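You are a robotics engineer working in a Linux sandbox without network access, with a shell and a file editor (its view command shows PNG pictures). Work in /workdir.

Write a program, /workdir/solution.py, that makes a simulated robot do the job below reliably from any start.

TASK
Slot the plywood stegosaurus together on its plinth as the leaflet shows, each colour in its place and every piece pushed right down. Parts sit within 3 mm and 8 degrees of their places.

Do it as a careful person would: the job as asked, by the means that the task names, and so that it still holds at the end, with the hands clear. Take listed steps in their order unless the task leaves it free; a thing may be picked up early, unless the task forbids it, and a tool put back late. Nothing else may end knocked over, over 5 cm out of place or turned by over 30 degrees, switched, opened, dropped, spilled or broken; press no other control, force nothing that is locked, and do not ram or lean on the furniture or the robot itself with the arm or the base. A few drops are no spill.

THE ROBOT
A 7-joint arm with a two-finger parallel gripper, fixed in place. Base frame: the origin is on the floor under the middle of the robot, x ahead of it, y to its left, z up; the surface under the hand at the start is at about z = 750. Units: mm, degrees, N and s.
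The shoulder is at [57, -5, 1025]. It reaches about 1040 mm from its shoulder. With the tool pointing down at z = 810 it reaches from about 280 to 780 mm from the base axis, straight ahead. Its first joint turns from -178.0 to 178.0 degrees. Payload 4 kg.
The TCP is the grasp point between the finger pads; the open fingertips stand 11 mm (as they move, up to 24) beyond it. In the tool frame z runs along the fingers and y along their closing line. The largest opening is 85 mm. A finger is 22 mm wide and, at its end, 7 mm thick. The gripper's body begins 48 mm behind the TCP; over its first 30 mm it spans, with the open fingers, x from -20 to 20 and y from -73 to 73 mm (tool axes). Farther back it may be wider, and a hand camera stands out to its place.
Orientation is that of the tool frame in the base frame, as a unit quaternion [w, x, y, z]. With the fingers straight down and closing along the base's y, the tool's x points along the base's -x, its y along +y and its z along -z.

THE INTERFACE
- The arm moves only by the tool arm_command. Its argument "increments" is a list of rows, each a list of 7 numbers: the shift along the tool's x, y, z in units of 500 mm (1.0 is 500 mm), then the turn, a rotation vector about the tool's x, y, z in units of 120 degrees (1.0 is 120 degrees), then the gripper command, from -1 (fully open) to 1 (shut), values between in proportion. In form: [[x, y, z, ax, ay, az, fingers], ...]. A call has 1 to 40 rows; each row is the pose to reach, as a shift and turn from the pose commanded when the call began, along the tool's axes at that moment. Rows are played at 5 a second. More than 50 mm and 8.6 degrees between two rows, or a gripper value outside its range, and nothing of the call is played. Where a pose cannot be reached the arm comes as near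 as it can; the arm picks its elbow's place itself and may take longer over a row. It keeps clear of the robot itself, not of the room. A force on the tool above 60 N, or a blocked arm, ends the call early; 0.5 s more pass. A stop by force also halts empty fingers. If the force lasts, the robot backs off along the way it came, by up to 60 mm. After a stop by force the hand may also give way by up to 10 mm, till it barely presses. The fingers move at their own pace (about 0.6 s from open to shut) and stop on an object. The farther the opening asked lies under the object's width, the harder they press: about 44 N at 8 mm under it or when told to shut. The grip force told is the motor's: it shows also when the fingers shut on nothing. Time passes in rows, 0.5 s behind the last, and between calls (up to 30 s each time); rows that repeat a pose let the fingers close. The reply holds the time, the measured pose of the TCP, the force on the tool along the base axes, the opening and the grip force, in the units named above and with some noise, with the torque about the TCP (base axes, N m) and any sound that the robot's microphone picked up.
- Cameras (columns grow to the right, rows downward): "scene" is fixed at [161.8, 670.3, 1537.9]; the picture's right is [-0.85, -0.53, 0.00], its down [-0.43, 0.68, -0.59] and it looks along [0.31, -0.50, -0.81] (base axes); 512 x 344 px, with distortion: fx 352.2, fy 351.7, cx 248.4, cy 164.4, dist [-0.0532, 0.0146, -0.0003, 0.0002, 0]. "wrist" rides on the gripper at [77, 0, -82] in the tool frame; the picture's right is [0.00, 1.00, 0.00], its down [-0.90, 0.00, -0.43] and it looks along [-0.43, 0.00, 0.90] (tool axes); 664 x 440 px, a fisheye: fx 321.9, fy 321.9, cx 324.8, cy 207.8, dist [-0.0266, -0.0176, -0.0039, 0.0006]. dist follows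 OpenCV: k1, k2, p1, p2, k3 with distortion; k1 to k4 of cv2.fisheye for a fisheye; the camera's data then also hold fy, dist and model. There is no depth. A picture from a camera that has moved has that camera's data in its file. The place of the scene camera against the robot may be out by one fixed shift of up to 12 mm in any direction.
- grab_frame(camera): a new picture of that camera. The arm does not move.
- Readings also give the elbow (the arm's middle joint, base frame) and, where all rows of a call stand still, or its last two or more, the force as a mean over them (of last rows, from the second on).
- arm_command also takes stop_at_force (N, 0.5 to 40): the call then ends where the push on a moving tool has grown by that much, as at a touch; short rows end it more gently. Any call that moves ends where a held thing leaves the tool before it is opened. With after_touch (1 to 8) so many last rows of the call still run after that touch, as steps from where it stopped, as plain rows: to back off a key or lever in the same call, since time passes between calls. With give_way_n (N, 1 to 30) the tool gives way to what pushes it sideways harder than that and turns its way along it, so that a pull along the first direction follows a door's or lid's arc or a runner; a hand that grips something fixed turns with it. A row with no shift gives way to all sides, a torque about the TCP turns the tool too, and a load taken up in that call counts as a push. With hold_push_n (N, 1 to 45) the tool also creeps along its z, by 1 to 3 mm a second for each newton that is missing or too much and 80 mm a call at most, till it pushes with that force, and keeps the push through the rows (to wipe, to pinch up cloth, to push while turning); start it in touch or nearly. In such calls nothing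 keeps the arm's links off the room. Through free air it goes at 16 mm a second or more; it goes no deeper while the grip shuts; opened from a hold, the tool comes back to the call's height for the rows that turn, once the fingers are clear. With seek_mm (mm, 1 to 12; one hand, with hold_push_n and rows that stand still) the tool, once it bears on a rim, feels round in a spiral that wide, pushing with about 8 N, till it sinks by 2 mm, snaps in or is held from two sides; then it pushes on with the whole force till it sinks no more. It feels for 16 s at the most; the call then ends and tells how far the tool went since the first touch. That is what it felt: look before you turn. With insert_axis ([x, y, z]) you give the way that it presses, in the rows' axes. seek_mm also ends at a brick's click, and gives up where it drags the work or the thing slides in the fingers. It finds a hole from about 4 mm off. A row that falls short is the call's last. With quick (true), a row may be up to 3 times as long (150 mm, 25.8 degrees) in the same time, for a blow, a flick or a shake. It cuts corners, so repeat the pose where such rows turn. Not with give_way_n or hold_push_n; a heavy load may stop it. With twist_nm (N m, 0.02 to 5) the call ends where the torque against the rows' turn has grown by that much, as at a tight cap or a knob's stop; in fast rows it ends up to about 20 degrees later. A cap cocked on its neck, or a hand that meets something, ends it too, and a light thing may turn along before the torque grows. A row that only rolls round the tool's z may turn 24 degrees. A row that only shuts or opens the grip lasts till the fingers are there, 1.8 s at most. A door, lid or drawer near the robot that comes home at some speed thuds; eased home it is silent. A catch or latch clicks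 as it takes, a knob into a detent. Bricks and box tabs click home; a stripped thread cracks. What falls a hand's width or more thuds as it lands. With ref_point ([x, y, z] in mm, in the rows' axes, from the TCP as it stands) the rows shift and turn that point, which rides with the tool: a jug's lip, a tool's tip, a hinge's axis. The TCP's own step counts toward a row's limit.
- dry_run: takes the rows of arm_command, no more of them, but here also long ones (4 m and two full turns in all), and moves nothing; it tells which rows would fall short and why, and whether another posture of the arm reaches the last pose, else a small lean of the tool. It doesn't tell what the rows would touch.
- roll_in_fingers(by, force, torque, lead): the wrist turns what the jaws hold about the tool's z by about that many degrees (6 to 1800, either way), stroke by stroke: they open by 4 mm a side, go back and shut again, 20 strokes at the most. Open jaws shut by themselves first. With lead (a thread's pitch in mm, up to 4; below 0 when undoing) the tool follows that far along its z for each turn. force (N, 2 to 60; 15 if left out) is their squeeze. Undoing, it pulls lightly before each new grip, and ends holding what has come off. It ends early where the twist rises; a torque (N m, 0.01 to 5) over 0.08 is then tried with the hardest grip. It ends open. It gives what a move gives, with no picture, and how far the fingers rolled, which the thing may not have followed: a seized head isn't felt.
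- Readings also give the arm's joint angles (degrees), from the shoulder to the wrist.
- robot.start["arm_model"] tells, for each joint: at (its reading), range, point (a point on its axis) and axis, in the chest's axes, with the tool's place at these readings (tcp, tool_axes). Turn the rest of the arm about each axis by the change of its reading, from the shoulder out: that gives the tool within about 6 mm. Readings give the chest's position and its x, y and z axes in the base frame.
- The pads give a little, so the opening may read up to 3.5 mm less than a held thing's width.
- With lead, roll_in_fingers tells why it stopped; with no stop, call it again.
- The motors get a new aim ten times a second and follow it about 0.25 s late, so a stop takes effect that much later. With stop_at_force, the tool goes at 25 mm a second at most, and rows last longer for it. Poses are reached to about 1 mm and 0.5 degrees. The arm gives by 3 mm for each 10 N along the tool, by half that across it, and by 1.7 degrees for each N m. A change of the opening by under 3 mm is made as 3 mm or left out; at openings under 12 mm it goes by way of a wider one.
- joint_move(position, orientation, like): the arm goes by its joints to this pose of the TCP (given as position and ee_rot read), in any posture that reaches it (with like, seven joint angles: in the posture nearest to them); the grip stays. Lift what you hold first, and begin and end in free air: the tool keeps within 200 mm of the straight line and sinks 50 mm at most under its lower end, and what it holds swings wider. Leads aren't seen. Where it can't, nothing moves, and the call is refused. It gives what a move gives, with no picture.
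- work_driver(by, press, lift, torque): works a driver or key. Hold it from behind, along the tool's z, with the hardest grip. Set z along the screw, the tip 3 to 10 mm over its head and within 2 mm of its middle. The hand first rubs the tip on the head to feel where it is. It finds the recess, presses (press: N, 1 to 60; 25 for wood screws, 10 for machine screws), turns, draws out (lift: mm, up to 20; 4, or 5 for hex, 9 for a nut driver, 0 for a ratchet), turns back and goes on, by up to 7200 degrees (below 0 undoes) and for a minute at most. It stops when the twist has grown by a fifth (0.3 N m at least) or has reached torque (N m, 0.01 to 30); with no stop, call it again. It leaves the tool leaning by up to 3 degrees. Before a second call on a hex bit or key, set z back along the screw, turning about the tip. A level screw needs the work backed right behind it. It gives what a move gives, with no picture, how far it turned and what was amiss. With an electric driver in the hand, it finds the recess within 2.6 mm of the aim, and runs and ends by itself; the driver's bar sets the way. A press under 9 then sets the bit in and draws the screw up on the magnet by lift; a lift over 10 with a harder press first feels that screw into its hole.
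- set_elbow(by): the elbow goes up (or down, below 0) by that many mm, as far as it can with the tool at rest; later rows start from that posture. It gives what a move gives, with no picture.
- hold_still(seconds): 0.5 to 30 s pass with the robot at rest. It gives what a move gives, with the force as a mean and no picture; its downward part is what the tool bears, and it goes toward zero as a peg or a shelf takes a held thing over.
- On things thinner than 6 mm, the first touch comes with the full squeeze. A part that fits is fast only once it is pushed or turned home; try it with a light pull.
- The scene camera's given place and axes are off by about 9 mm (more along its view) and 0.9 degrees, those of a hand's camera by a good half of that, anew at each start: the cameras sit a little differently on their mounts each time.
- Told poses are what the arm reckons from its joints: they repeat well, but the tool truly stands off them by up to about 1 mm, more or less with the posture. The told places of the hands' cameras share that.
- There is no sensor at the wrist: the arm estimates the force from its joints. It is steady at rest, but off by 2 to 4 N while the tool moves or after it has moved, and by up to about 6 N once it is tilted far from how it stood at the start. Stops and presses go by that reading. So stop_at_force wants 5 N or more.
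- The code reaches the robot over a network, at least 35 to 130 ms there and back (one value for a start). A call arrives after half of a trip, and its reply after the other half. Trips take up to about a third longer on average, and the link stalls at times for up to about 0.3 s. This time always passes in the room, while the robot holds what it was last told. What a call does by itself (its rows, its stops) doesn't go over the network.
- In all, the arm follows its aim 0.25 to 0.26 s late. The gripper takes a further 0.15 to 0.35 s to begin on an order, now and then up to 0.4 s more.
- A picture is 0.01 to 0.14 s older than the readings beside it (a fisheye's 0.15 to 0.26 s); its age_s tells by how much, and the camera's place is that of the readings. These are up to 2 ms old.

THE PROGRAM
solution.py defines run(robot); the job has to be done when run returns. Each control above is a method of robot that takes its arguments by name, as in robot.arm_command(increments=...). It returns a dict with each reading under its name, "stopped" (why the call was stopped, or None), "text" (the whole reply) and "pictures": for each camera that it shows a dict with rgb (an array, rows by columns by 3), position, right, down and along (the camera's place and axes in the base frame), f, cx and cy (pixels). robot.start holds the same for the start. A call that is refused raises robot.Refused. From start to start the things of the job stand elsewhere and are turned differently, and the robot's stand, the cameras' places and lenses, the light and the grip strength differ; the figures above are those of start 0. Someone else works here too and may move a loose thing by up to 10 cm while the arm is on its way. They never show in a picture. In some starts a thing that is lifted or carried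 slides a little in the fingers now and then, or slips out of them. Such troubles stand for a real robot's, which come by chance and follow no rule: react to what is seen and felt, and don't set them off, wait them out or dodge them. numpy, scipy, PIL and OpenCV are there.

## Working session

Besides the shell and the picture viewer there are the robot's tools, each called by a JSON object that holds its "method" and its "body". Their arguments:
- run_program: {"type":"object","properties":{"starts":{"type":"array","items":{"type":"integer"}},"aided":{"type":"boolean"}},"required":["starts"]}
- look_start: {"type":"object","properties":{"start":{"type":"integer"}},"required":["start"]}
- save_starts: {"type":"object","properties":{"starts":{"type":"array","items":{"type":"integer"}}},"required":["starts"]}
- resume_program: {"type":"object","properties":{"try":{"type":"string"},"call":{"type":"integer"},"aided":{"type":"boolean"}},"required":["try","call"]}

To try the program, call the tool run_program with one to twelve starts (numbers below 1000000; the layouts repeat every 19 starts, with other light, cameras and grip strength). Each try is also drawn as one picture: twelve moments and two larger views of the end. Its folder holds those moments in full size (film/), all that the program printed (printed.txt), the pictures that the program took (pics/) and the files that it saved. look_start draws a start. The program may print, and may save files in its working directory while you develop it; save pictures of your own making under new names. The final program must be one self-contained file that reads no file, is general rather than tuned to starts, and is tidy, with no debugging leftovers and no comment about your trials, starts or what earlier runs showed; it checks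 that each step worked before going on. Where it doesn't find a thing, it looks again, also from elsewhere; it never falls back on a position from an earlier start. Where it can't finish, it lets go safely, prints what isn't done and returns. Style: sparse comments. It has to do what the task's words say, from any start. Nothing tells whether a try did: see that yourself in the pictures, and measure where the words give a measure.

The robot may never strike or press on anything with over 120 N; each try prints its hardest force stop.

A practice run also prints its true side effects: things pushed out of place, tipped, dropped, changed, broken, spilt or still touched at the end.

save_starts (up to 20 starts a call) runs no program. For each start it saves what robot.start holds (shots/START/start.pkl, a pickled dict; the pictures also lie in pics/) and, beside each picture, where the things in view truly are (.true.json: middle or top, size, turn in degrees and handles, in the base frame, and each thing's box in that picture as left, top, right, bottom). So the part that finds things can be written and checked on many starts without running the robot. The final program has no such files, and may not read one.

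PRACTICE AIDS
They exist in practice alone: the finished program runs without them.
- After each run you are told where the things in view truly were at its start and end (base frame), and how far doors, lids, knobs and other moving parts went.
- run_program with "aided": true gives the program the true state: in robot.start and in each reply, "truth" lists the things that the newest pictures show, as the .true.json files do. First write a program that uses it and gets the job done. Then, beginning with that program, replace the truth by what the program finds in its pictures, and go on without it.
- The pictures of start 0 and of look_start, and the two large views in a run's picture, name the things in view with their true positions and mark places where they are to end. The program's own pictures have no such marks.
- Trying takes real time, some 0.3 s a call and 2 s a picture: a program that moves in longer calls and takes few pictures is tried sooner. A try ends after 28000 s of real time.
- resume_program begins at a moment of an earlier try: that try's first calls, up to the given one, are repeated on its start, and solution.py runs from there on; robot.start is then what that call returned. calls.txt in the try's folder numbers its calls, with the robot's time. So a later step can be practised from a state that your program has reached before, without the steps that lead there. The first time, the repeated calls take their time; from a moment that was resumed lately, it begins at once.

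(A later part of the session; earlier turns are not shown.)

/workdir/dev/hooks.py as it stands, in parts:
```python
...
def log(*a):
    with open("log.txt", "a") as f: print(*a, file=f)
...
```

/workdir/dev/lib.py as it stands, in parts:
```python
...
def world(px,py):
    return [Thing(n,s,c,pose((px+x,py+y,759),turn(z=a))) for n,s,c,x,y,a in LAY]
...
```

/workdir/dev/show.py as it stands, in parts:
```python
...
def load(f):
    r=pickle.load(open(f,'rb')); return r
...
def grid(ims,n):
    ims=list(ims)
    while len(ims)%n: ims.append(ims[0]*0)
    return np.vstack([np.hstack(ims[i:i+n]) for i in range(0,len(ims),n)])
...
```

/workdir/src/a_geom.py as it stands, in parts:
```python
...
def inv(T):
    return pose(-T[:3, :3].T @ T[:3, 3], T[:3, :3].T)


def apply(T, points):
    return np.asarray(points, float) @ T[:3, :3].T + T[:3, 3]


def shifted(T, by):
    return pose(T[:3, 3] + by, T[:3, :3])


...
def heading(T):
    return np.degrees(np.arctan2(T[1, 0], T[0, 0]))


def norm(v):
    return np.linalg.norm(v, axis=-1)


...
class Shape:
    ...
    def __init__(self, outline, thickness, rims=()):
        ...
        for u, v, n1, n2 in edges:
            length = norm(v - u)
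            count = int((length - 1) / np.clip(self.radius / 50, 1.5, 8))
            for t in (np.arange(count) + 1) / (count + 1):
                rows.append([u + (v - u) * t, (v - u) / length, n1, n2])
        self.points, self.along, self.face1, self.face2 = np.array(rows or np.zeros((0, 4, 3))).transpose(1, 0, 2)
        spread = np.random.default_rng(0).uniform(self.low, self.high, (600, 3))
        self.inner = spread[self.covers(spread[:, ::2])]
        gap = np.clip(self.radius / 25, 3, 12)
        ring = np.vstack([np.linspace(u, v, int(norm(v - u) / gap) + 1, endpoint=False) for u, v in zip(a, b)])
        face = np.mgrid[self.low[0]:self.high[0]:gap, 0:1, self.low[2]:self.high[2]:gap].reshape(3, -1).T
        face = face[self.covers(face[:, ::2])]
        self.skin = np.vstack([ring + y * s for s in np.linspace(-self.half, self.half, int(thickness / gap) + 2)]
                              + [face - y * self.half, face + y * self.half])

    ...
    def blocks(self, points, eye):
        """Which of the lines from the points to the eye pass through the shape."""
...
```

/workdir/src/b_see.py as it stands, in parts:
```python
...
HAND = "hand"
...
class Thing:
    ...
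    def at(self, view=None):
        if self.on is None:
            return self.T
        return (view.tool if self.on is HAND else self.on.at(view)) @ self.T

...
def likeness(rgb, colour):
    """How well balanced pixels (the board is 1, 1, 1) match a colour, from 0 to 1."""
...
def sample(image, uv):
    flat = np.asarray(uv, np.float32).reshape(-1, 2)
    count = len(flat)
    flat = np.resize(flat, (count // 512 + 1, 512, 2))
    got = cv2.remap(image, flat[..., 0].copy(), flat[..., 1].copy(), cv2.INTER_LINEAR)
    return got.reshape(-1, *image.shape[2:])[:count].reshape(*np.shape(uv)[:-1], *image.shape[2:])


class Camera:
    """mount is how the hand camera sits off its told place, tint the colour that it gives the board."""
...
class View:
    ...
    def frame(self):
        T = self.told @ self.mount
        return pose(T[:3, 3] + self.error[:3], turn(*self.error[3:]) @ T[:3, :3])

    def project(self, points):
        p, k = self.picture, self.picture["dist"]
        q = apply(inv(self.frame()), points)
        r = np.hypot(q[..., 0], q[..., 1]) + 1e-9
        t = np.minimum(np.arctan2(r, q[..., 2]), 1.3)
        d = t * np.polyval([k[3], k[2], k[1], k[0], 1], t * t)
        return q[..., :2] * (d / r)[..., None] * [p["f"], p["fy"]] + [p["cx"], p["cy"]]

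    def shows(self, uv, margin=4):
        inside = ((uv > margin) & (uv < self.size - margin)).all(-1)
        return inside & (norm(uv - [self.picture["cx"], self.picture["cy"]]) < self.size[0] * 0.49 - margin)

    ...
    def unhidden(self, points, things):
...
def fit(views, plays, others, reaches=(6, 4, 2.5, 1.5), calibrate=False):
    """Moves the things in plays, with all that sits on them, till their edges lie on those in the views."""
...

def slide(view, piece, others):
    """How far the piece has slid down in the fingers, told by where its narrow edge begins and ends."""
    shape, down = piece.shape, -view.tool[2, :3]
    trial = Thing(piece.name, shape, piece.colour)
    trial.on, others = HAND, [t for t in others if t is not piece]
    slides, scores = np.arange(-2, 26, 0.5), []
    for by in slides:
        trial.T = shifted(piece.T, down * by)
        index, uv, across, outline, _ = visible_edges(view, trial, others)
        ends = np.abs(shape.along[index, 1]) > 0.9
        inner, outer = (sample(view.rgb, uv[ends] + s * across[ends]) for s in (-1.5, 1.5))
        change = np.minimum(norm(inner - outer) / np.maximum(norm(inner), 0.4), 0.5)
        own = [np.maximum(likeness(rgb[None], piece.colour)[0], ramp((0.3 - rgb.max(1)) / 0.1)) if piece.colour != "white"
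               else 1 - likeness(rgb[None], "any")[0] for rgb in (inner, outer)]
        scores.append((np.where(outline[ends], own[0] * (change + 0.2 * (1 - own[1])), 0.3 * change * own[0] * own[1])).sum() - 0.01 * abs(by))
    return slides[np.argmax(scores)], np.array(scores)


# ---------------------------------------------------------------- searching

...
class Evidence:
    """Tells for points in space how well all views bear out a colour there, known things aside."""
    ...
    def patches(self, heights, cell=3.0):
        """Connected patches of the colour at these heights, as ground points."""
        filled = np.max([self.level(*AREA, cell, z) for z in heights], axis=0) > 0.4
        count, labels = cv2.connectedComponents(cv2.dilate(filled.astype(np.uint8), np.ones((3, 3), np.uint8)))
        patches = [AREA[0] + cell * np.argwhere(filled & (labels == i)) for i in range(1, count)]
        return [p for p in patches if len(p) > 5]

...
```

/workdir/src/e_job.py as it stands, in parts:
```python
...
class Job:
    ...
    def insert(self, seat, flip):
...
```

View /workdir/v/a.png

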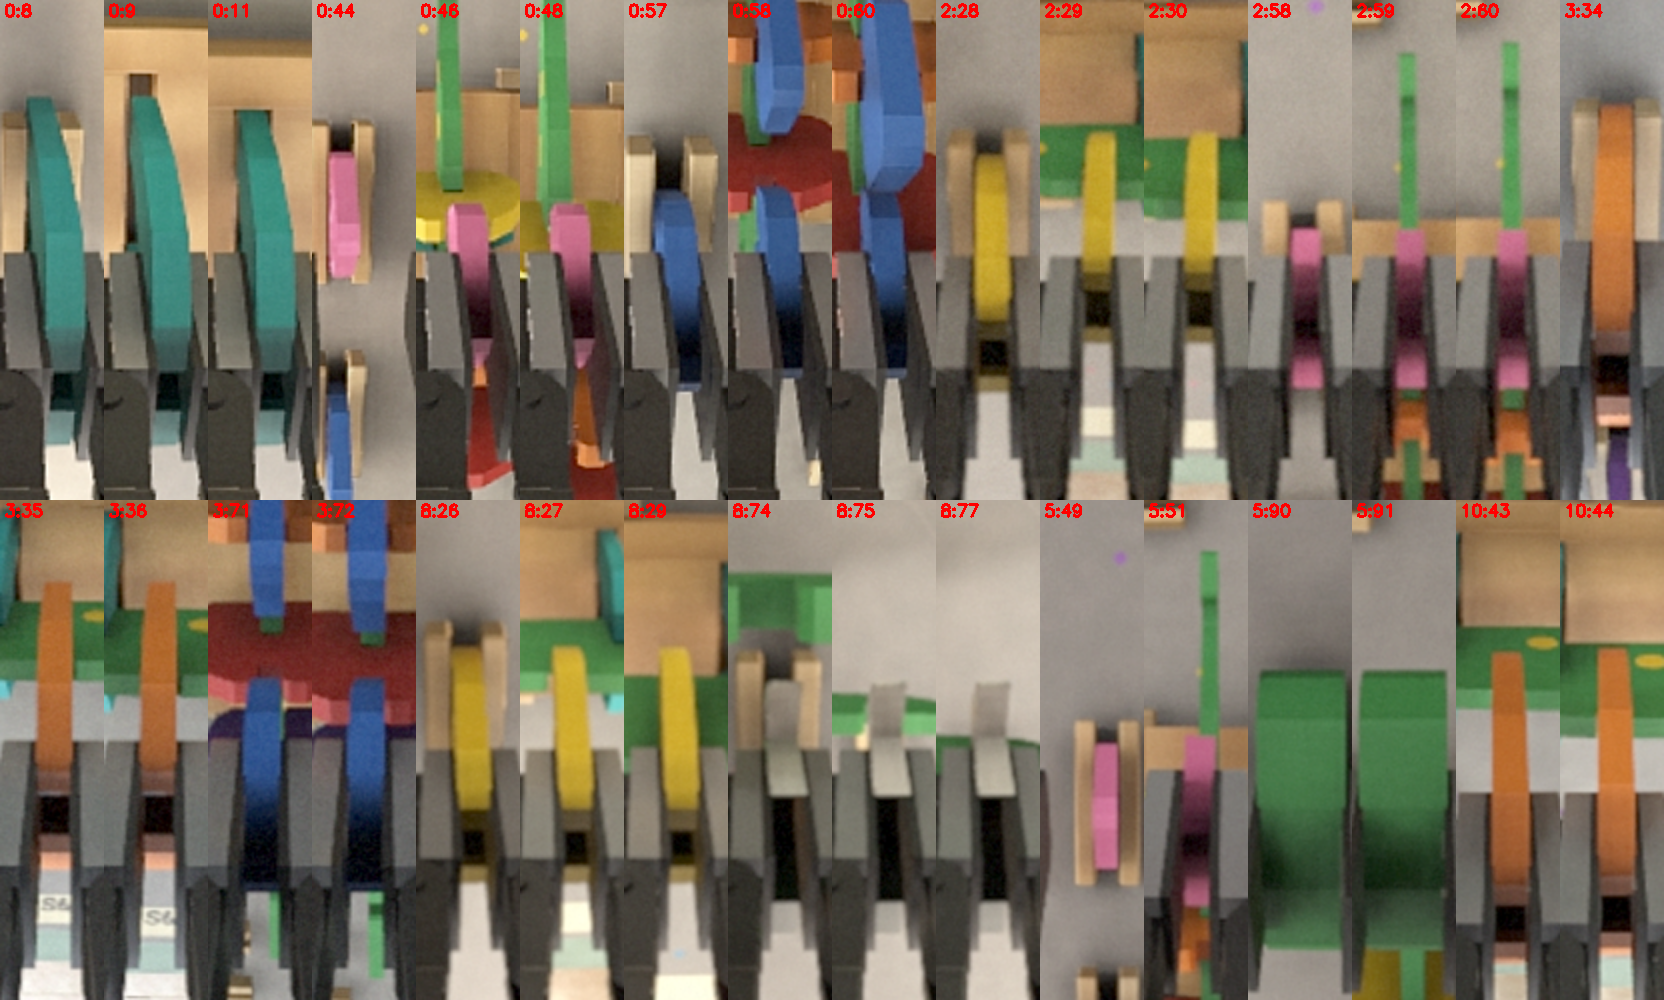

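```bash
cd /workdir && python - <<'E'
p='src/b_see.py'; s=open(p).read()
a=s.index('def slide('); b=s.index('# ---------------------------------------------------------------- searching')
s=s[:a]+'''def slide(first, view, piece, others):
    """How far the piece has slid down in the fingers since the first view, by the look of its narrow edge."""
    shape, grip, down = piece.shape, piece.T, -view.tool[2, :3]
    others = [t for t in others if t is not piece]
    a = np.insert(shape.outline, 1, 0.0, axis=1)
    band, out = [], []
    for u, v in zip(a, np.roll(a, -1, axis=0)):
        count = int(2 * norm(v - u)) + 1
        for y in (-0.5, 0, 0.5):
            band += [u + (v - u) * (i + 0.5) / count + [0, y * shape.half, 0] for i in range(count)]
            out += [np.cross(v - u, [0, -1, 0]) / norm(v - u)] * count
    band, out = np.array(band), np.array(out)
    ray = apply(inv(first.tool @ grip), first.frame()[:3, 3]) - band
    slant = (ray * out).sum(1) / norm(ray)
    front = (slant > 0.05) & ~shape.blocks(band + 0.2 * out, (band + ray)[0])
    band, slant = band[front], slant[front]

    def colours(seen, by):
        points = apply(seen.tool @ shifted(grip, down * by), band)
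        uv = seen.project(points)
        return np.log(sample(seen.rgb, uv) + 0.1), slant * seen.shows(uv) * seen.unhidden(points, others)

    before, shown = colours(first, 0)
    slides, costs = np.arange(-1, 26, 0.5), []
    for by in slides:
        now, weight = colours(view, by)
        change, weight = now - before, weight * shown + 1e-6
        light = change.mean(1)
        differs = 2 * norm(change - light[:, None]) + 0.5 * np.abs(light - np.median(light[weight > 1e-3]))
        costs.append(np.average(np.clip(differs, LOW, HIGH), weights=weight) + PRIOR * min(abs(by), 4))
    return slides[np.argmin(costs)], np.array(costs)


LOW, HIGH, PRIOR = 0.15, 0.8, 0.001


'''+s[b:]
open(p,'w').write(s)
E
cat > dev/t_grip.py <<'E'
from dev.lib import *
import dev.lib as L
import sys,os
for a in sys.argv[2:]: k,x=a.split('='); setattr(L,k,float(x))
res=[]; bad=[]
for d in sorted(glob.glob(f'runs/{sys.argv[1]}_start*'),key=lambda s:int(s.split('start')[1])):
    ref=None
    for n in range(1,400):
        if not os.path.exists(f'{d}/view{n}.pkl'): break
        r=load(f'{d}/view{n}.pkl'); h=[t for t in r.get('things',[]) if t[4]]
        if not h or r['opening']<3: ref=None; continue
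        v=V(d[5:],n); th=TH(v); p=[t for t in th if t.on is HAND][0]
        mid=apply(p.at(v),p.shape.middle)
        t=min(r['truth'],key=lambda t:norm(np.array(t['centre'])-mid))
        loc=apply(inv(v.tool),t['centre'])
        if ref is None:
            T0=p.T; fit([v],{p:np.array([.7,.3,.15,.2,.3,.2])},th,(4,2.5,1.5)); ref=(p.T,loc,v); continue
        true=-(v.tool[:3,:3]@(loc-ref[1]))[2]
        p.T=ref[0]; s,sc=slide(ref[2],v,p,th)
        res.append((s-true,sc.min()))
        if abs(s-true)>1.6: bad.append('%s:%d %s t%.1f s%.1f c%.2f'%(d.split('start')[1],n,p.name[-9:],true,s,sc.min()))
res=np.array(res); print(len(res),len(bad),res.mean(0),res.std(0),np.abs(res).max(0)); print(' | '.join(bad[:30]))
E
time python -m dev.t_grip 011
```

```text
457 42 [0.48 0.19] [1.73 0.03] [21.44  0.32]
0:28 ellow rib t-0.3 s1.5 c0.22 | 0:58 lue plate t3.1 s5.0 c0.18 | 0:60 lue plate t2.8 s4.5 c0.20 | 0:96 head t-0.6 s9.5 c0.24 | 0:97 head t-0.1 s9.5 c0.24 | 0:98 head t-0.1 s9.0 c0.24 | 1:51 ink plate t-0.1 s5.0 c0.18 | 1:52 ink plate t3.6 s25.0 c0.24 | 1:53 ink plate t4.4 s16.5 c0.24 | 1:70 ink plate t-0.3 s2.5 c0.22 | 1:71 ink plate t-0.1 s4.0 c0.21 | 2:79 ink plate t-0.7 s1.0 c0.19 | 2:91 tail t-0.3 s1.5 c0.18 | 3:35 range rib t14.5 s16.5 c0.21 | 3:37 range rib t14.8 s16.5 c0.21 | 3:71 lue plate t0.3 s2.0 c0.25 | 3:72 lue plate t0.0 s2.0 c0.24 | 3:73 lue plate t-0.1 s2.5 c0.26 | 3:77 ink plate t4.4 s7.5 c0.31 | 3:78 ink plate t4.5 s8.5 c0.32 | 3:79 ink plate t4.4 s13.0 c0.30 | 5:65 lue plate t-0.2 s1.5 c0.22 | 6:51 ink plate t-0.4 s2.0 c0.20 | 6:53 ink plate t-0.1 s2.5 c0.20 | 7:51 ink plate t-0.3 s2.5 c0.20 | 7:52 ink plate t-1.2 s1.5 c0.19 | 7:53 ink plate t-1.2 s2.5 c0.19 | 7:63 lue plate t0.1 s2.0 c0.20 | 7:64 lue plate t0.0 s2.0 c0.19 | 8:69 ink plate t-0.3 s2.0 c0.24
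real	1m17.169s
user	1m16.314s
sys	0m0.749s
```

```bash
cd /workdir && python - <<'E'
from dev.lib import *
ims=[]
for s,ns in ((0,[95,96]),(1,[50,51,52,53,69,71]),(3,[70,71,76,77,79]),(7,[50,52])):
    for n in ns:
        v=V(f'011_start{s}',n); c=int(v.project(apply(v.tool,[0,0,10]))[0]); th=TH(v)
        im=bgr(v)[140:350,c-28:c+28]; im=(255*(im/255.)**.7).astype(np.uint8); im=up(im,2).copy()
        cv2.putText(im,f'{s}:{n}',(4,16),0,.55,(0,0,255),2); ims.append(im)
cv2.imwrite('v/a.png',grid(ims,15))
E
```

```text
(no output)
```

View /workdir/v/a.png

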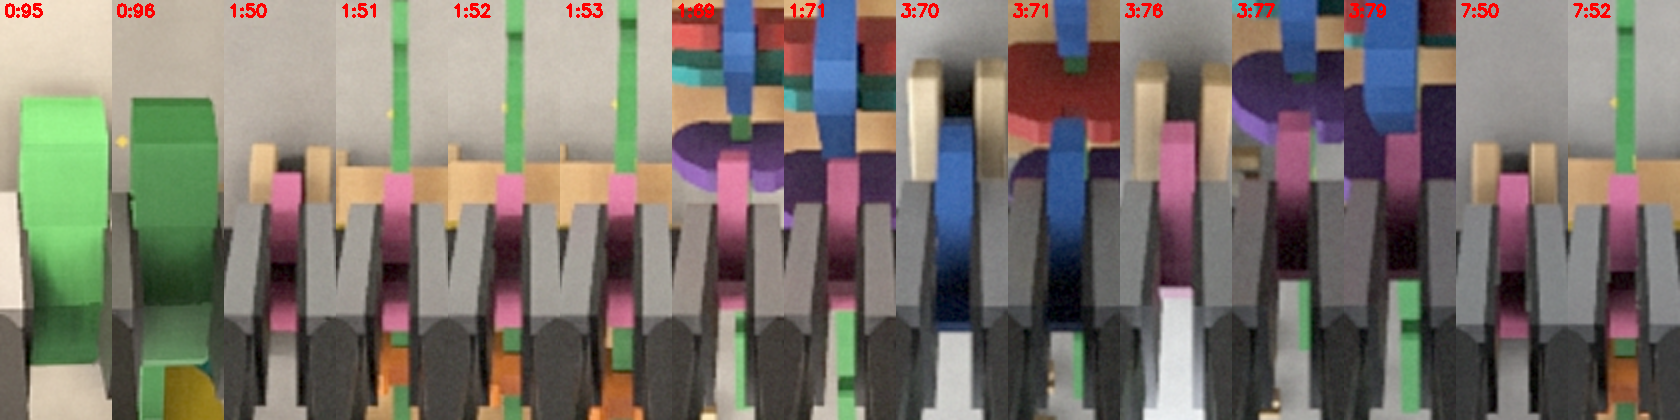

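```bash
cd /workdir && python - <<'E'
p='src/b_see.py'; s=open(p).read()
a=s.index('def slide('); b=s.index('# ---------------------------------------------------------------- searching')
s=s[:a]+'''def unlike(a, b):
    change = np.log((a + 0.1) / (b + 0.1))
    light = change.mean(-1)
    return CHROMA * norm(change - light[..., None]) + LIGHT * np.abs(light)


def slide(first, view, piece, others):
    """How far the piece has slid down in the fingers since the first view, by the look of its narrow edge."""
    shape, grip, down = piece.shape, piece.T, -view.tool[2, :3]
    others = [t for t in others if t is not piece]
    across = np.outer([-0.5, 0, 0.5], [0, shape.half, 0])
    eye = apply(inv(first.tool @ grip), first.frame()[:3, 3])
    slant = ((eye - shape.band) * shape.band_out).sum(1) / norm(eye - shape.band)
    front = (slant > 0.05) & ~shape.blocks(shape.band + 0.2 * shape.band_out, eye)
    band, slant = (shape.band[front, None] + across).reshape(-1, 3), np.repeat(slant[front], 3)

    def seen(picture, by):
        points = apply(picture.tool @ shifted(grip, down * by), band)
        uv = picture.project(points)
        return uv, sample(picture.rgb, uv), picture.shows(uv) * picture.unhidden(points, others)

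    _, before, shown = seen(first, 0)
    slides, costs = np.arange(-1, 26, 0.5), []
    for by in slides:
        uv, now, visible = seen(view, by)
        weight = slant * shown * visible + 1e-6
        gain = np.average(before.mean(1), weights=weight) / np.average(now.mean(1), weights=weight)
        cost = np.average(np.clip(unlike(now * gain, before), LOW, HIGH), weights=weight)
        for outward in (-1, 1):
            end = (outward * uv[1::3, 1]).argmax() * 3 + np.arange(3)
            inner, outer = (sample(view.rgb, uv[end] + [0, outward * d]) for d in (-1.5, 1.5))
            if visible[end].any():
                cost -= ENDS * np.minimum(unlike(inner, outer), CAP)[visible[end]].mean()
        costs.append(cost + PRIOR * min(abs(by), 8))
    return slides[np.argmin(costs)], np.array(costs)


LOW, HIGH, PRIOR, ENDS, CAP, CHROMA, LIGHT = 0.15, 0.8, 0.002, 0.1, 1.0, 2, 0.5


'''+s[b:]
open(p,'w').write(s)
p='src/a_geom.py'; s=open(p).read()
s=s.replace('''        gap = np.clip(self.radius / 25, 3, 12)
        ring = np.vstack([np.linspace(u, v, int(norm(v - u) / gap) + 1, endpoint=False) for u, v in zip(a, b)])
''','''        counts = (2 * norm(b - a)).astype(int) + 2
        self.band = np.vstack([np.linspace(u, v, n) for u, v, n in zip(a, b, counts)])
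        self.band_out = np.repeat(out, counts, axis=0)
        gap = np.clip(self.radius / 25, 3, 12)
        ring = np.vstack([np.linspace(u, v, int(norm(v - u) / gap) + 1, endpoint=False) for u, v in zip(a, b)])
''')
open(p,'w').write(s)
E
(python -m dev.t_grip 011 > /tmp/a.txt &  python -m dev.t_grip 011 ENDS=0.2 CAP=0.6 LIGHT=0.3 > /tmp/b.txt; wait); cat /tmp/a.txt /tmp/b.txt
```

```text
457 11 [0.17 0.06] [0.61 0.06] [2.3  0.33]
0:28 ellow rib t-0.3 s2.0 c0.13 | 1:51 ink plate t-0.1 s2.0 c-0.00 | 1:52 ink plate t3.6 s5.5 c0.09 | 2:91 tail t-0.3 s1.5 c0.15 | 3:35 range rib t14.5 s16.5 c0.09 | 3:37 range rib t14.8 s16.5 c0.09 | 5:83 tail t-0.1 s2.0 c0.10 | 6:75 tail t0.2 s2.0 c0.12 | 7:53 ink plate t-1.2 s0.5 c0.01 | 7:75 tail t0.6 s2.5 c0.09 | 11:10 back legs t-0.2 s1.5 c0.08
457 16 [0.21 0.  ] [0.66 0.07] [3.44 0.24]
0:28 ellow rib t-0.3 s2.0 c0.09 | 1:51 ink plate t-0.1 s3.0 c-0.06 | 1:52 ink plate t3.6 s7.0 c-0.01 | 1:53 ink plate t4.4 s7.5 c-0.02 | 3:35 range rib t14.5 s16.5 c-0.01 | 5:83 tail t-0.1 s2.0 c0.02 | 6:53 ink plate t-0.1 s1.5 c-0.05 | 6:75 tail t0.2 s2.0 c0.07 | 7:53 ink plate t-1.2 s1.5 c-0.05 | 7:75 tail t0.6 s2.5 c0.01 | 7:76 tail t-0.0 s2.0 c0.01 | 7:77 tail t0.2 s2.0 c0.14 | 8:65 lue plate t-0.2 s1.5 c-0.05 | 9:71 ink plate t-0.0 s3.0 c0.13 | 10:61 ink plate t-0.1 s1.5 c-0.05 | 11:10 back legs t-0.2 s1.5 c0.02
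```

```bash
cd /workdir && python - <<'E'
p='src/b_see.py'; s=open(p).read()
s=s.replace("LOW, HIGH, PRIOR, ENDS, CAP, CHROMA, LIGHT = 0.15, 0.8, 0.002, 0.1, 1.0, 2, 0.5\n\n\n","")
s=s.replace("CHROMA * norm","2 * norm").replace("LIGHT * np.abs","0.5 * np.abs").replace("LOW, HIGH)","0.15, 0.8)").replace("ENDS * np","0.1 * np").replace("CAP)","1)").replace("PRIOR *","0.002 *").replace("return slides[np.argmin(costs)], np.array(costs)","return slides[np.argmin(costs)]")
open(p,'w').write(s)
E
grep "trial purple" runs/011_start0/log.txt | head -8;  grep "trial tail" runs/011_start11/log.txt | tail -8; python - <<'E'
from dev.lib import *
ims=[bgr(V('011_start0',n)) for n in (3,4,5)]+[bgr(V('011_start9',86)),bgr(V('011_start5',94)),bgr(V('011_start11',84))]
cv2.imwrite('v/a.png',cv2.resize(grid(ims,3),None,fx=.8,fy=.8,interpolation=cv2.INTER_AREA))
E
```

```text
      trial purple rib 0.66 0.81 [479.84  55.19 786.92] [-0.  0.  1.]
      trial purple rib 0.66 0.81 [479.84  55.17 786.91] [ 0. -0.  1.]
      trial purple rib 0.59 0.52 [478.17  56.3  778.07] [ 0. -0.  1.]
      trial purple rib 0.55 0.52 [478.16  56.29 778.06] [-0.  0.  1.]
      trial tail 0.31 0.32 [406.34  -2.32 777.  ] [-0. -0.  1.]
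      trial tail 0.31 0.32 [409.62  -3.91 777.01] [-0.  0.  1.]
      trial tail 0.29 0.36 [411.    26.5  786.01] [0. 0. 1.]
      trial tail 0.29 0.38 [411.92  11.45 786.03] [0. 0. 1.]
      trial tail 0.27 0.29 [393.24 -42.05 753.  ] [0. 1. 0.]
      trial tail 0.27 0.36 [378.43 -34.29 752.99] [ 0.  1. -0.]
      trial tail 0.27 0.37 [402.43 -25.12 777.01] [-0.  0.  1.]
      trial tail 0.26 0.36 [388.04 -26.59 761.99] [ 0.  1. -0.]
```

View /workdir/v/a.png

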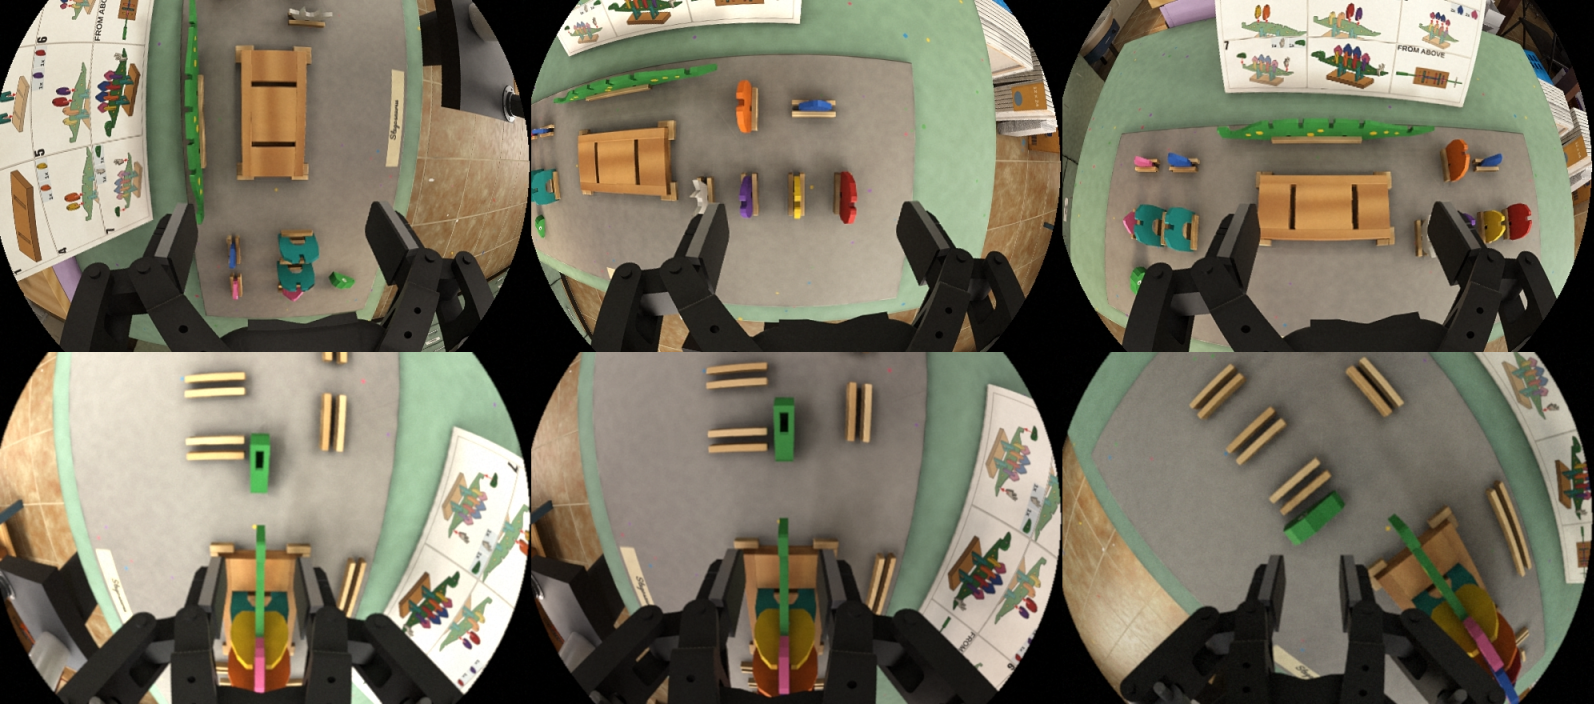

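```bash
cd /workdir && grep -n "trial\|survey" runs/011_start0/log.txt | head -50 | cut -c1-60 | awk '{print $3,$4}' | uniq -c | tr '\n' ';'; python - <<'E'
from dev.lib import *
cam=Camera(); r=load('runs/011_start0/view7.pkl'); cam.mount=r['mount']; 
vs=[V('011_start0',n,cam) for n in range(1,7)]
print(cam.tint)
W=world(520,245); p=[w for w in W if w.name=='purple'][0]
for v in vs:
    P=apply(p.T,p.shape.inner[:200]); ok=v.unhidden(P,[w for w in W if w is not p]); uv=v.project(P); ok&=v.shows(uv)
    rgb=sample(v.rgb,uv)[None]; hsv=cv2.cvtColor(rgb/4,cv2.COLOR_RGB2HSV)[0]
    print(ok.mean(),np.median(hsv,0)*[1,1,4],likeness(rgb,'purple').mean(), sample(v.hand.astype(np.float32),uv).mean())
ev=Evidence(vs,'purple',[w for w in W if w.shape.radius>p.shape.radius])
print([(cv2.minEnclosingCircle(q.astype(np.float32))) for q in ev.patches(759+56*np.array([.45,.6]))], p.shape.radius)
E
```

```text
      1 plinth 0.83;      1 plinth 0.81;      2 plinth 0.8;      1 plinth 0.81;      1 plinth 0.8;      1 body 0.67;      1 body 0.65;      1 body 0.64;      1 body 0.63;      4 front legs;      4 back legs;      4 orange rib;      4 red rib;      1 tail 0.56;      1 tail 0.49;      1 tail 0.46;      1 tail 0.42;      4 yellow rib;      4 front blue;      4 back blue;      1 head 0.75;      1 head 0.71;      2 head 0.7;      1 head 0.69;      2 head 0.67;      1 head 0.66;[139. 128. 113.]
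0.55 [266.11   0.55   0.54] 0.69883734 0.3996875
1.0 [265.59   0.58   0.53] 0.86947465 0.0
0.0 [0. 0. 0.] 0.0 0.0
1.0 [262.91   0.56   0.8 ] 0.9748861 0.0
0.0 [203.78   0.07   0.58] 0.07146542 1.0
0.965 [264.91   0.56   0.6 ] 0.75943685 0.0
[((479.0, 54.5), 21.476831436157227)] 36.359317925395686
```

```bash
cd /workdir && python - <<'E'
from dev.lib import *
cam=Camera(); r=load('runs/011_start0/view7.pkl'); cam.mount=r['mount']; 
vs=[V('011_start0',n,cam) for n in range(1,7)]
th=TH(V('011_start0',7))
print([(t.name,t.T[:3,3].round().tolist(),round(heading(t.T))) for t in th if t.name!='stand'])
kn=[t for t in th if t.name!='stand' and t.shape.radius>=36.3]
ev=Evidence(vs,'purple',kn)
print([(cv2.minEnclosingCircle(q.astype(np.float32))) for q in ev.patches(759+56*np.array([.45,.6]))])
cv2.imwrite('v/a.png',cv2.resize(grid([(np.dstack([m[...,0],m[...,1]*.5,m[...,0]])*255).astype(np.uint8) for m in ev.maps],3),None,fx=.6,fy=.6,interpolation=cv2.INTER_AREA))
E
```

```text
[('plinth', [520.0, 245.0, 759.0], 90), ('leaflet', [706.0, 232.0, 750.0], -4), ('front legs', [480.0, 435.0, 759.0], 0), ('back legs', [481.0, 490.0, 759.0], 0), ('body', [625.0, 255.0, 759.0], 90), ('yellow rib', [480.0, -0.0, 759.0], 0), ('orange rib', [580.0, 55.0, 759.0], -180), ('red rib', [480.0, -55.0, 759.0], 180), ('front pink plate', [580.0, 540.0, 759.0], 90), ('front blue plate', [580.0, 460.0, 759.0], 90), ('back blue plate', [580.0, -20.0, 759.0], 90), ('back pink plate', [480.0, 545.0, 759.0], 180), ('tail', [475.0, 110.0, 759.0], 0), ('head', [396.0, 532.0, 759.0], 151)]
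[((479.0, 54.5), 21.476831436157227)]
```

View /workdir/v/a.png

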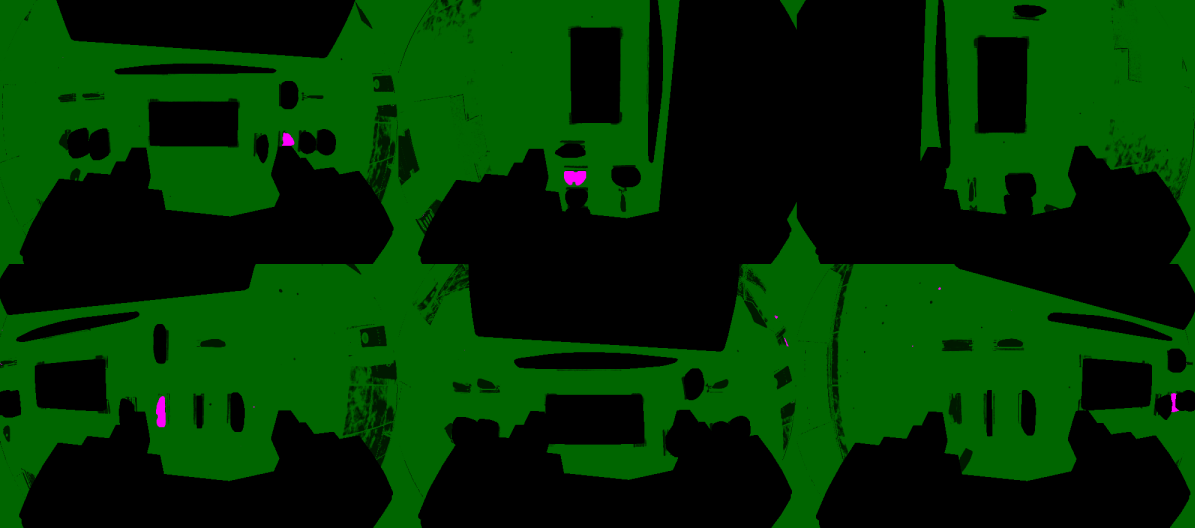

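```bash
cd /workdir; wc -l src/*.py dev/*.py; cat src/a_geom.py
```

```text
  205 src/a_geom.py
  451 src/b_see.py
  152 src/c_arm.py
   86 src/d_plan.py
  221 src/e_job.py
   60 dev/cal0.py
   27 dev/cam.py
   23 dev/colstat.py
   21 dev/hooks.py
   48 dev/lib.py
   46 dev/mini.py
   28 dev/outl.py
   10 dev/show.py
   12 dev/t1.py
   23 dev/t2.py
   13 dev/t_grey.py
   22 dev/t_grip.py
   11 dev/t_leaf.py
   16 dev/t_slide.py
   30 dev/t_survey.py
   15 dev/x_survey.py
   43 dev/x_sysid.py
 1563 total
"""Slots the plywood stegosaurus together on its plinth, guided by the hand camera."""
import cv2
import numpy as np
from scipy.spatial.transform import Rotation

UP = np.array([0.0, 0.0, 1.0])
TABLE_Z = 750.0
BOARD_Z = 759.0
LATTICE = np.mgrid[0:1:4j, 0:1:4j, 0:1:4j].reshape(3, -1).T


# ---------------------------------------------------------------- poses

def turn(x=0.0, y=0.0, z=0.0):
    return Rotation.from_rotvec([x, y, z], degrees=True).as_matrix()


def pose(place=(0, 0, 0), axes=np.eye(3)):
    T = np.eye(4)
    T[:3, :3], T[:3, 3] = axes, place
    return T


def inv(T):
    return pose(-T[:3, :3].T @ T[:3, 3], T[:3, :3].T)


def apply(T, points):
    return np.asarray(points, float) @ T[:3, :3].T + T[:3, 3]


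def shifted(T, by):
    return pose(T[:3, 3] + by, T[:3, :3])


def rotvec(R):
    return Rotation.from_matrix(R[:3, :3]).as_rotvec(degrees=True)


def offset(A, B):
    """Shift and turn that take A to B, in A's axes."""
    D = inv(A) @ B
    return np.r_[D[:3, 3], rotvec(D)]


def step(d):
    return pose(d[:3], turn(*d[3:6]))


def heading(T):
    return np.degrees(np.arctan2(T[1, 0], T[0, 0]))


def norm(v):
    return np.linalg.norm(v, axis=-1)


def crossing(points, ray, low, high):
    """The shares of each ray at which it enters and leaves a box."""
    ray = np.where(np.abs(ray) < 1e-9, 1e-9, ray)
    t1, t2 = (low - points) / ray, (high - points) / ray
    return np.maximum(np.minimum(t1, t2).max(1), 0), np.minimum(np.maximum(t1, t2).min(1), 1)


# ---------------------------------------------------------------- the kit

class Shape:
    """An outline in x and z, drawn out along y."""

    def __init__(self, outline, thickness, rims=()):
        p = np.array(outline, float)
        if np.sum(p[:, 0] * np.roll(p[:, 1], -1) - p[:, 1] * np.roll(p[:, 0], -1)) < 0:
            p = p[::-1]
        self.outline, self.half = p, thickness / 2
        self.low = np.array([p[:, 0].min(), -self.half, p[:, 1].min()])
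        self.high = np.array([p[:, 0].max(), self.half, p[:, 1].max()])
        self.middle = (self.low + self.high) / 2
        self.radius = norm(self.high - self.middle)
        moments = cv2.moments(p.astype(np.float32))
        self.centre = np.array([moments["m10"], 0, moments["m01"]]) / moments["m00"]
        a = np.insert(p, 1, 0.0, axis=1)
        b = np.roll(a, -1, axis=0)
        out = np.cross(b - a, [0, -1, 0]) / norm(b - a)[:, None]
        y = np.array([0.0, 1.0, 0.0])
        self.corners = np.vstack([a + y * self.half, a - y * self.half])
        edges = [(a[i] + s * y * self.half, b[i] + s * y * self.half, s * y, out[i])
                 for i in range(len(a)) for s in (-1, 1)]
        edges += [(a[i] - y * self.half, a[i] + y * self.half, out[i - 1], out[i]) for i in range(len(a))]
        edges += [(np.array(u, float), np.array(v, float), n, n) for u, v, n in rims]
        rows = []
        for u, v, n1, n2 in edges:
            length = norm(v - u)
            count = int((length - 1) / np.clip(self.radius / 50, 1.5, 8))
            for t in (np.arange(count) + 1) / (count + 1):
                rows.append([u + (v - u) * t, (v - u) / length, n1, n2])
        self.points, self.along, self.face1, self.face2 = np.array(rows or np.zeros((0, 4, 3))).transpose(1, 0, 2)
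        spread = np.random.default_rng(0).uniform(self.low, self.high, (600, 3))
        self.inner = spread[self.covers(spread[:, ::2])]
        counts = (2 * norm(b - a)).astype(int) + 2
        self.band = np.vstack([np.linspace(u, v, n) for u, v, n in zip(a, b, counts)])
        self.band_out = np.repeat(out, counts, axis=0)
        gap = np.clip(self.radius / 25, 3, 12)
        ring = np.vstack([np.linspace(u, v, int(norm(v - u) / gap) + 1, endpoint=False) for u, v in zip(a, b)])
        face = np.mgrid[self.low[0]:self.high[0]:gap, 0:1, self.low[2]:self.high[2]:gap].reshape(3, -1).T
        face = face[self.covers(face[:, ::2])]
        self.skin = np.vstack([ring + y * s for s in np.linspace(-self.half, self.half, int(thickness / gap) + 2)]
                              + [face - y * self.half, face + y * self.half])

    def covers(self, xz):
        a, b = self.outline, np.roll(self.outline, -1, axis=0)
        x, z = xz[:, :1], xz[:, 1:]
        cut = a[:, 0] + (z - a[:, 1]) * (b[:, 0] - a[:, 0]) / (b[:, 1] - a[:, 1] + 1e-9)
        return (((a[:, 1] > z) != (b[:, 1] > z)) & (x < cut)).sum(1) % 2 == 1

    def blocks(self, points, eye):
        """Which of the lines from the points to the eye pass through the shape."""
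        ray = eye - points
        enter, leave = crossing(points, ray, self.low, self.high)
        hit = enter < leave
        if hit.any() and len(self.outline) > 4:
            u = (points + ray * enter[:, None])[hit][:, ::2]
            d = (ray * (leave - enter)[:, None])[hit][:, None, ::2]
            e = np.roll(self.outline, -1, axis=0) - self.outline
            w = self.outline - u[:, None]
            det = d[..., 0] * e[:, 1] - d[..., 1] * e[:, 0] + 1e-12
            s = (w[..., 0] * e[:, 1] - w[..., 1] * e[:, 0]) / det
            t = (w[..., 0] * d[..., 1] - w[..., 1] * d[..., 0]) / det
            hit[hit] = ((s > 0) & (s < 1) & (t > 0) & (t < 1)).any(1) | self.covers(u + d[:, 0] / 2)
        return hit


def box(x, y, z, rims=()):
    return Shape([(-x / 2, 0), (x / 2, 0), (x / 2, z), (-x / 2, z)], y, rims)


def mirrored(half):
    return half + [(-x, z) for x, z in half[::-1] if x]


def slot(x, mouth, floor):
    """A slot's corners, running anticlockwise round the outline."""
    s = np.sign(floor - mouth)
    side = [(4.8, mouth), (3.2, mouth + 1.6 * s), (3.2, floor)]
    return [(x - s * u, z) for u, z in side] + [(x + s * u, z) for u, z in side[::-1]]


def slotted(side, floor_below=None, floor_above=None):
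    below = slot(0, 0, floor_below)[3:] if floor_below else []
    above = slot(0, side[-1][1], floor_above)[:3] if floor_above else []
    return Shape(mirrored(below + side + above), 6)


def rim(x, half_x, half_y, z, facing):
    c = [(x + a * half_x, b * half_y, z) for a, b in ((-1, -1), (1, -1), (1, 1), (-1, 1))]
    return [(c[i - 1], c[i], facing * UP) for i in range(4)]


LEG = slotted([(0, 36), (7, 33.7), (11.7, 24), (13, 0), (28, 0), (29, 1.5), (29, 38), (25, 61.5), (14, 72)], None, 58)
BIG_RIB = slotted([(19.6, 0), (25.2, 6.4), (28, 19.2), (27, 39.7), (20.7, 55), (8.7, 64)], 18, 54)
SMALL_RIB = slotted([(14.7, 0), (20.2, 6.7), (23, 19), (22.2, 31.4), (16.2, 47), (8.8, 56)], 18, 46)
BIG_PLATE = slotted([(11, 0), (17.5, 18.5), (17.3, 28.7), (4, 50), (0, 52)], 10)
SMALL_PLATE = slotted([(11, 0), (17.5, 14.2), (17.4, 23.6), (4, 40.3), (0, 42)], 10)
TAIL = slotted([(10, 0), (18, 16), (27, 40), (27, 42), (14, 33), (11.5, 54), (10.5, 54), (5, 32), (0, 30)], 12)
BODY = Shape([(-168, 40), (-168, 36), (-140, 16), (-104, 10), (-70, 0)] + slot(-40, 0, 14) + slot(40, 0, 14)
             + [(76, 0), (142, 10), (142, 35), (141, 36), (127, 36), (126, 35), (126, 22), (119, 22), (107, 27),
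                (88, 40), (72, 48)] + slot(60, 48.8, 36) + slot(20, 52, 36) + slot(-20, 51.8, 36)
             + slot(-60, 49, 36) + [(-70, 48.5), (-99, 39.5), (-116, 36.4)] + slot(-131, 36, 26.3)
             + [(-145, 36.3)], 6)
HEAD = Shape([(-15, 0), (34, 0), (38, 3), (38, 8), (34, 14), (20, 19), (8, 26), (-5.5, 26), (-12.5, 21.5),
              (-15, 12)], 15, rim(0, 8.3, 3.3, 0, -1))
PLINTH = box(170, 84, 18, rim(-40, 3.3, 29.5, 18, 1) + rim(40, 3.3, 29.5, 18, 1))
STAND = box(44, 19, 12)
LEAFLET = Shape([(0, 0), (190, 0), (190, 270)], 640)
BOARD = box(800, 340, BOARD_Z - TABLE_Z)
CLEAT = box(28, 28, 11)
LONG_STAND = box(126, 19, 12)


class Seat:
    """A piece's place on the plinth or body. It slides down by travel and first meets its mate at catch;
    the fingertips may come down to floor, all in mm above the piece's foot."""

    def __init__(self, name, shape, colour, mate, x, z, yaw, travel, catch, floor):
        self.name, self.shape, self.colour, self.mate = name, shape, colour, mate
        self.T, self.travel, self.catch, self.floor = pose((x, 0, z), turn(z=yaw)), travel, catch, floor
        self.overhangs = abs(x) > 100
        self.piece = None


def leaflet_steps():
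    return [
        Seat("front legs", LEG, "teal", "plinth", 40, 6, 90, 12, 12, 42),
        Seat("back legs", LEG, "teal", "plinth", -40, 6, 90, 12, 12, 42),
        Seat("body", BODY, "green", "plinth", 0, 50, 0, 28, 14, 20),
        Seat("yellow rib", SMALL_RIB, "yellow", "body", 60, 18, 90, 32, 18, 35),
        Seat("orange rib", BIG_RIB, "orange", "body", 20, 18, 90, 34, 18, 38),
        Seat("red rib", BIG_RIB, "red", "body", -20, 18, 90, 34, 18, 38),
        Seat("purple rib", SMALL_RIB, "purple", "body", -60, 18, 90, 32, 18, 35),
        Seat("front pink plate", SMALL_PLATE, "pink", "body", 60, 54, 0, 20, 10, 23),
        Seat("front blue plate", BIG_PLATE, "blue", "body", 20, 62, 0, 20, 10, 24),
        Seat("back blue plate", BIG_PLATE, "blue", "body", -20, 62, 0, 20, 10, 24),
        Seat("back pink plate", SMALL_PLATE, "pink", "body", -60, 54, 0, 20, 10, 23),
        Seat("tail", TAIL, "white", "body", -131, 14, 90, 22, 12, 26),
        Seat("head", HEAD, "green", "body", 134, 22, 0, 14, 14, 4),
    ]
```

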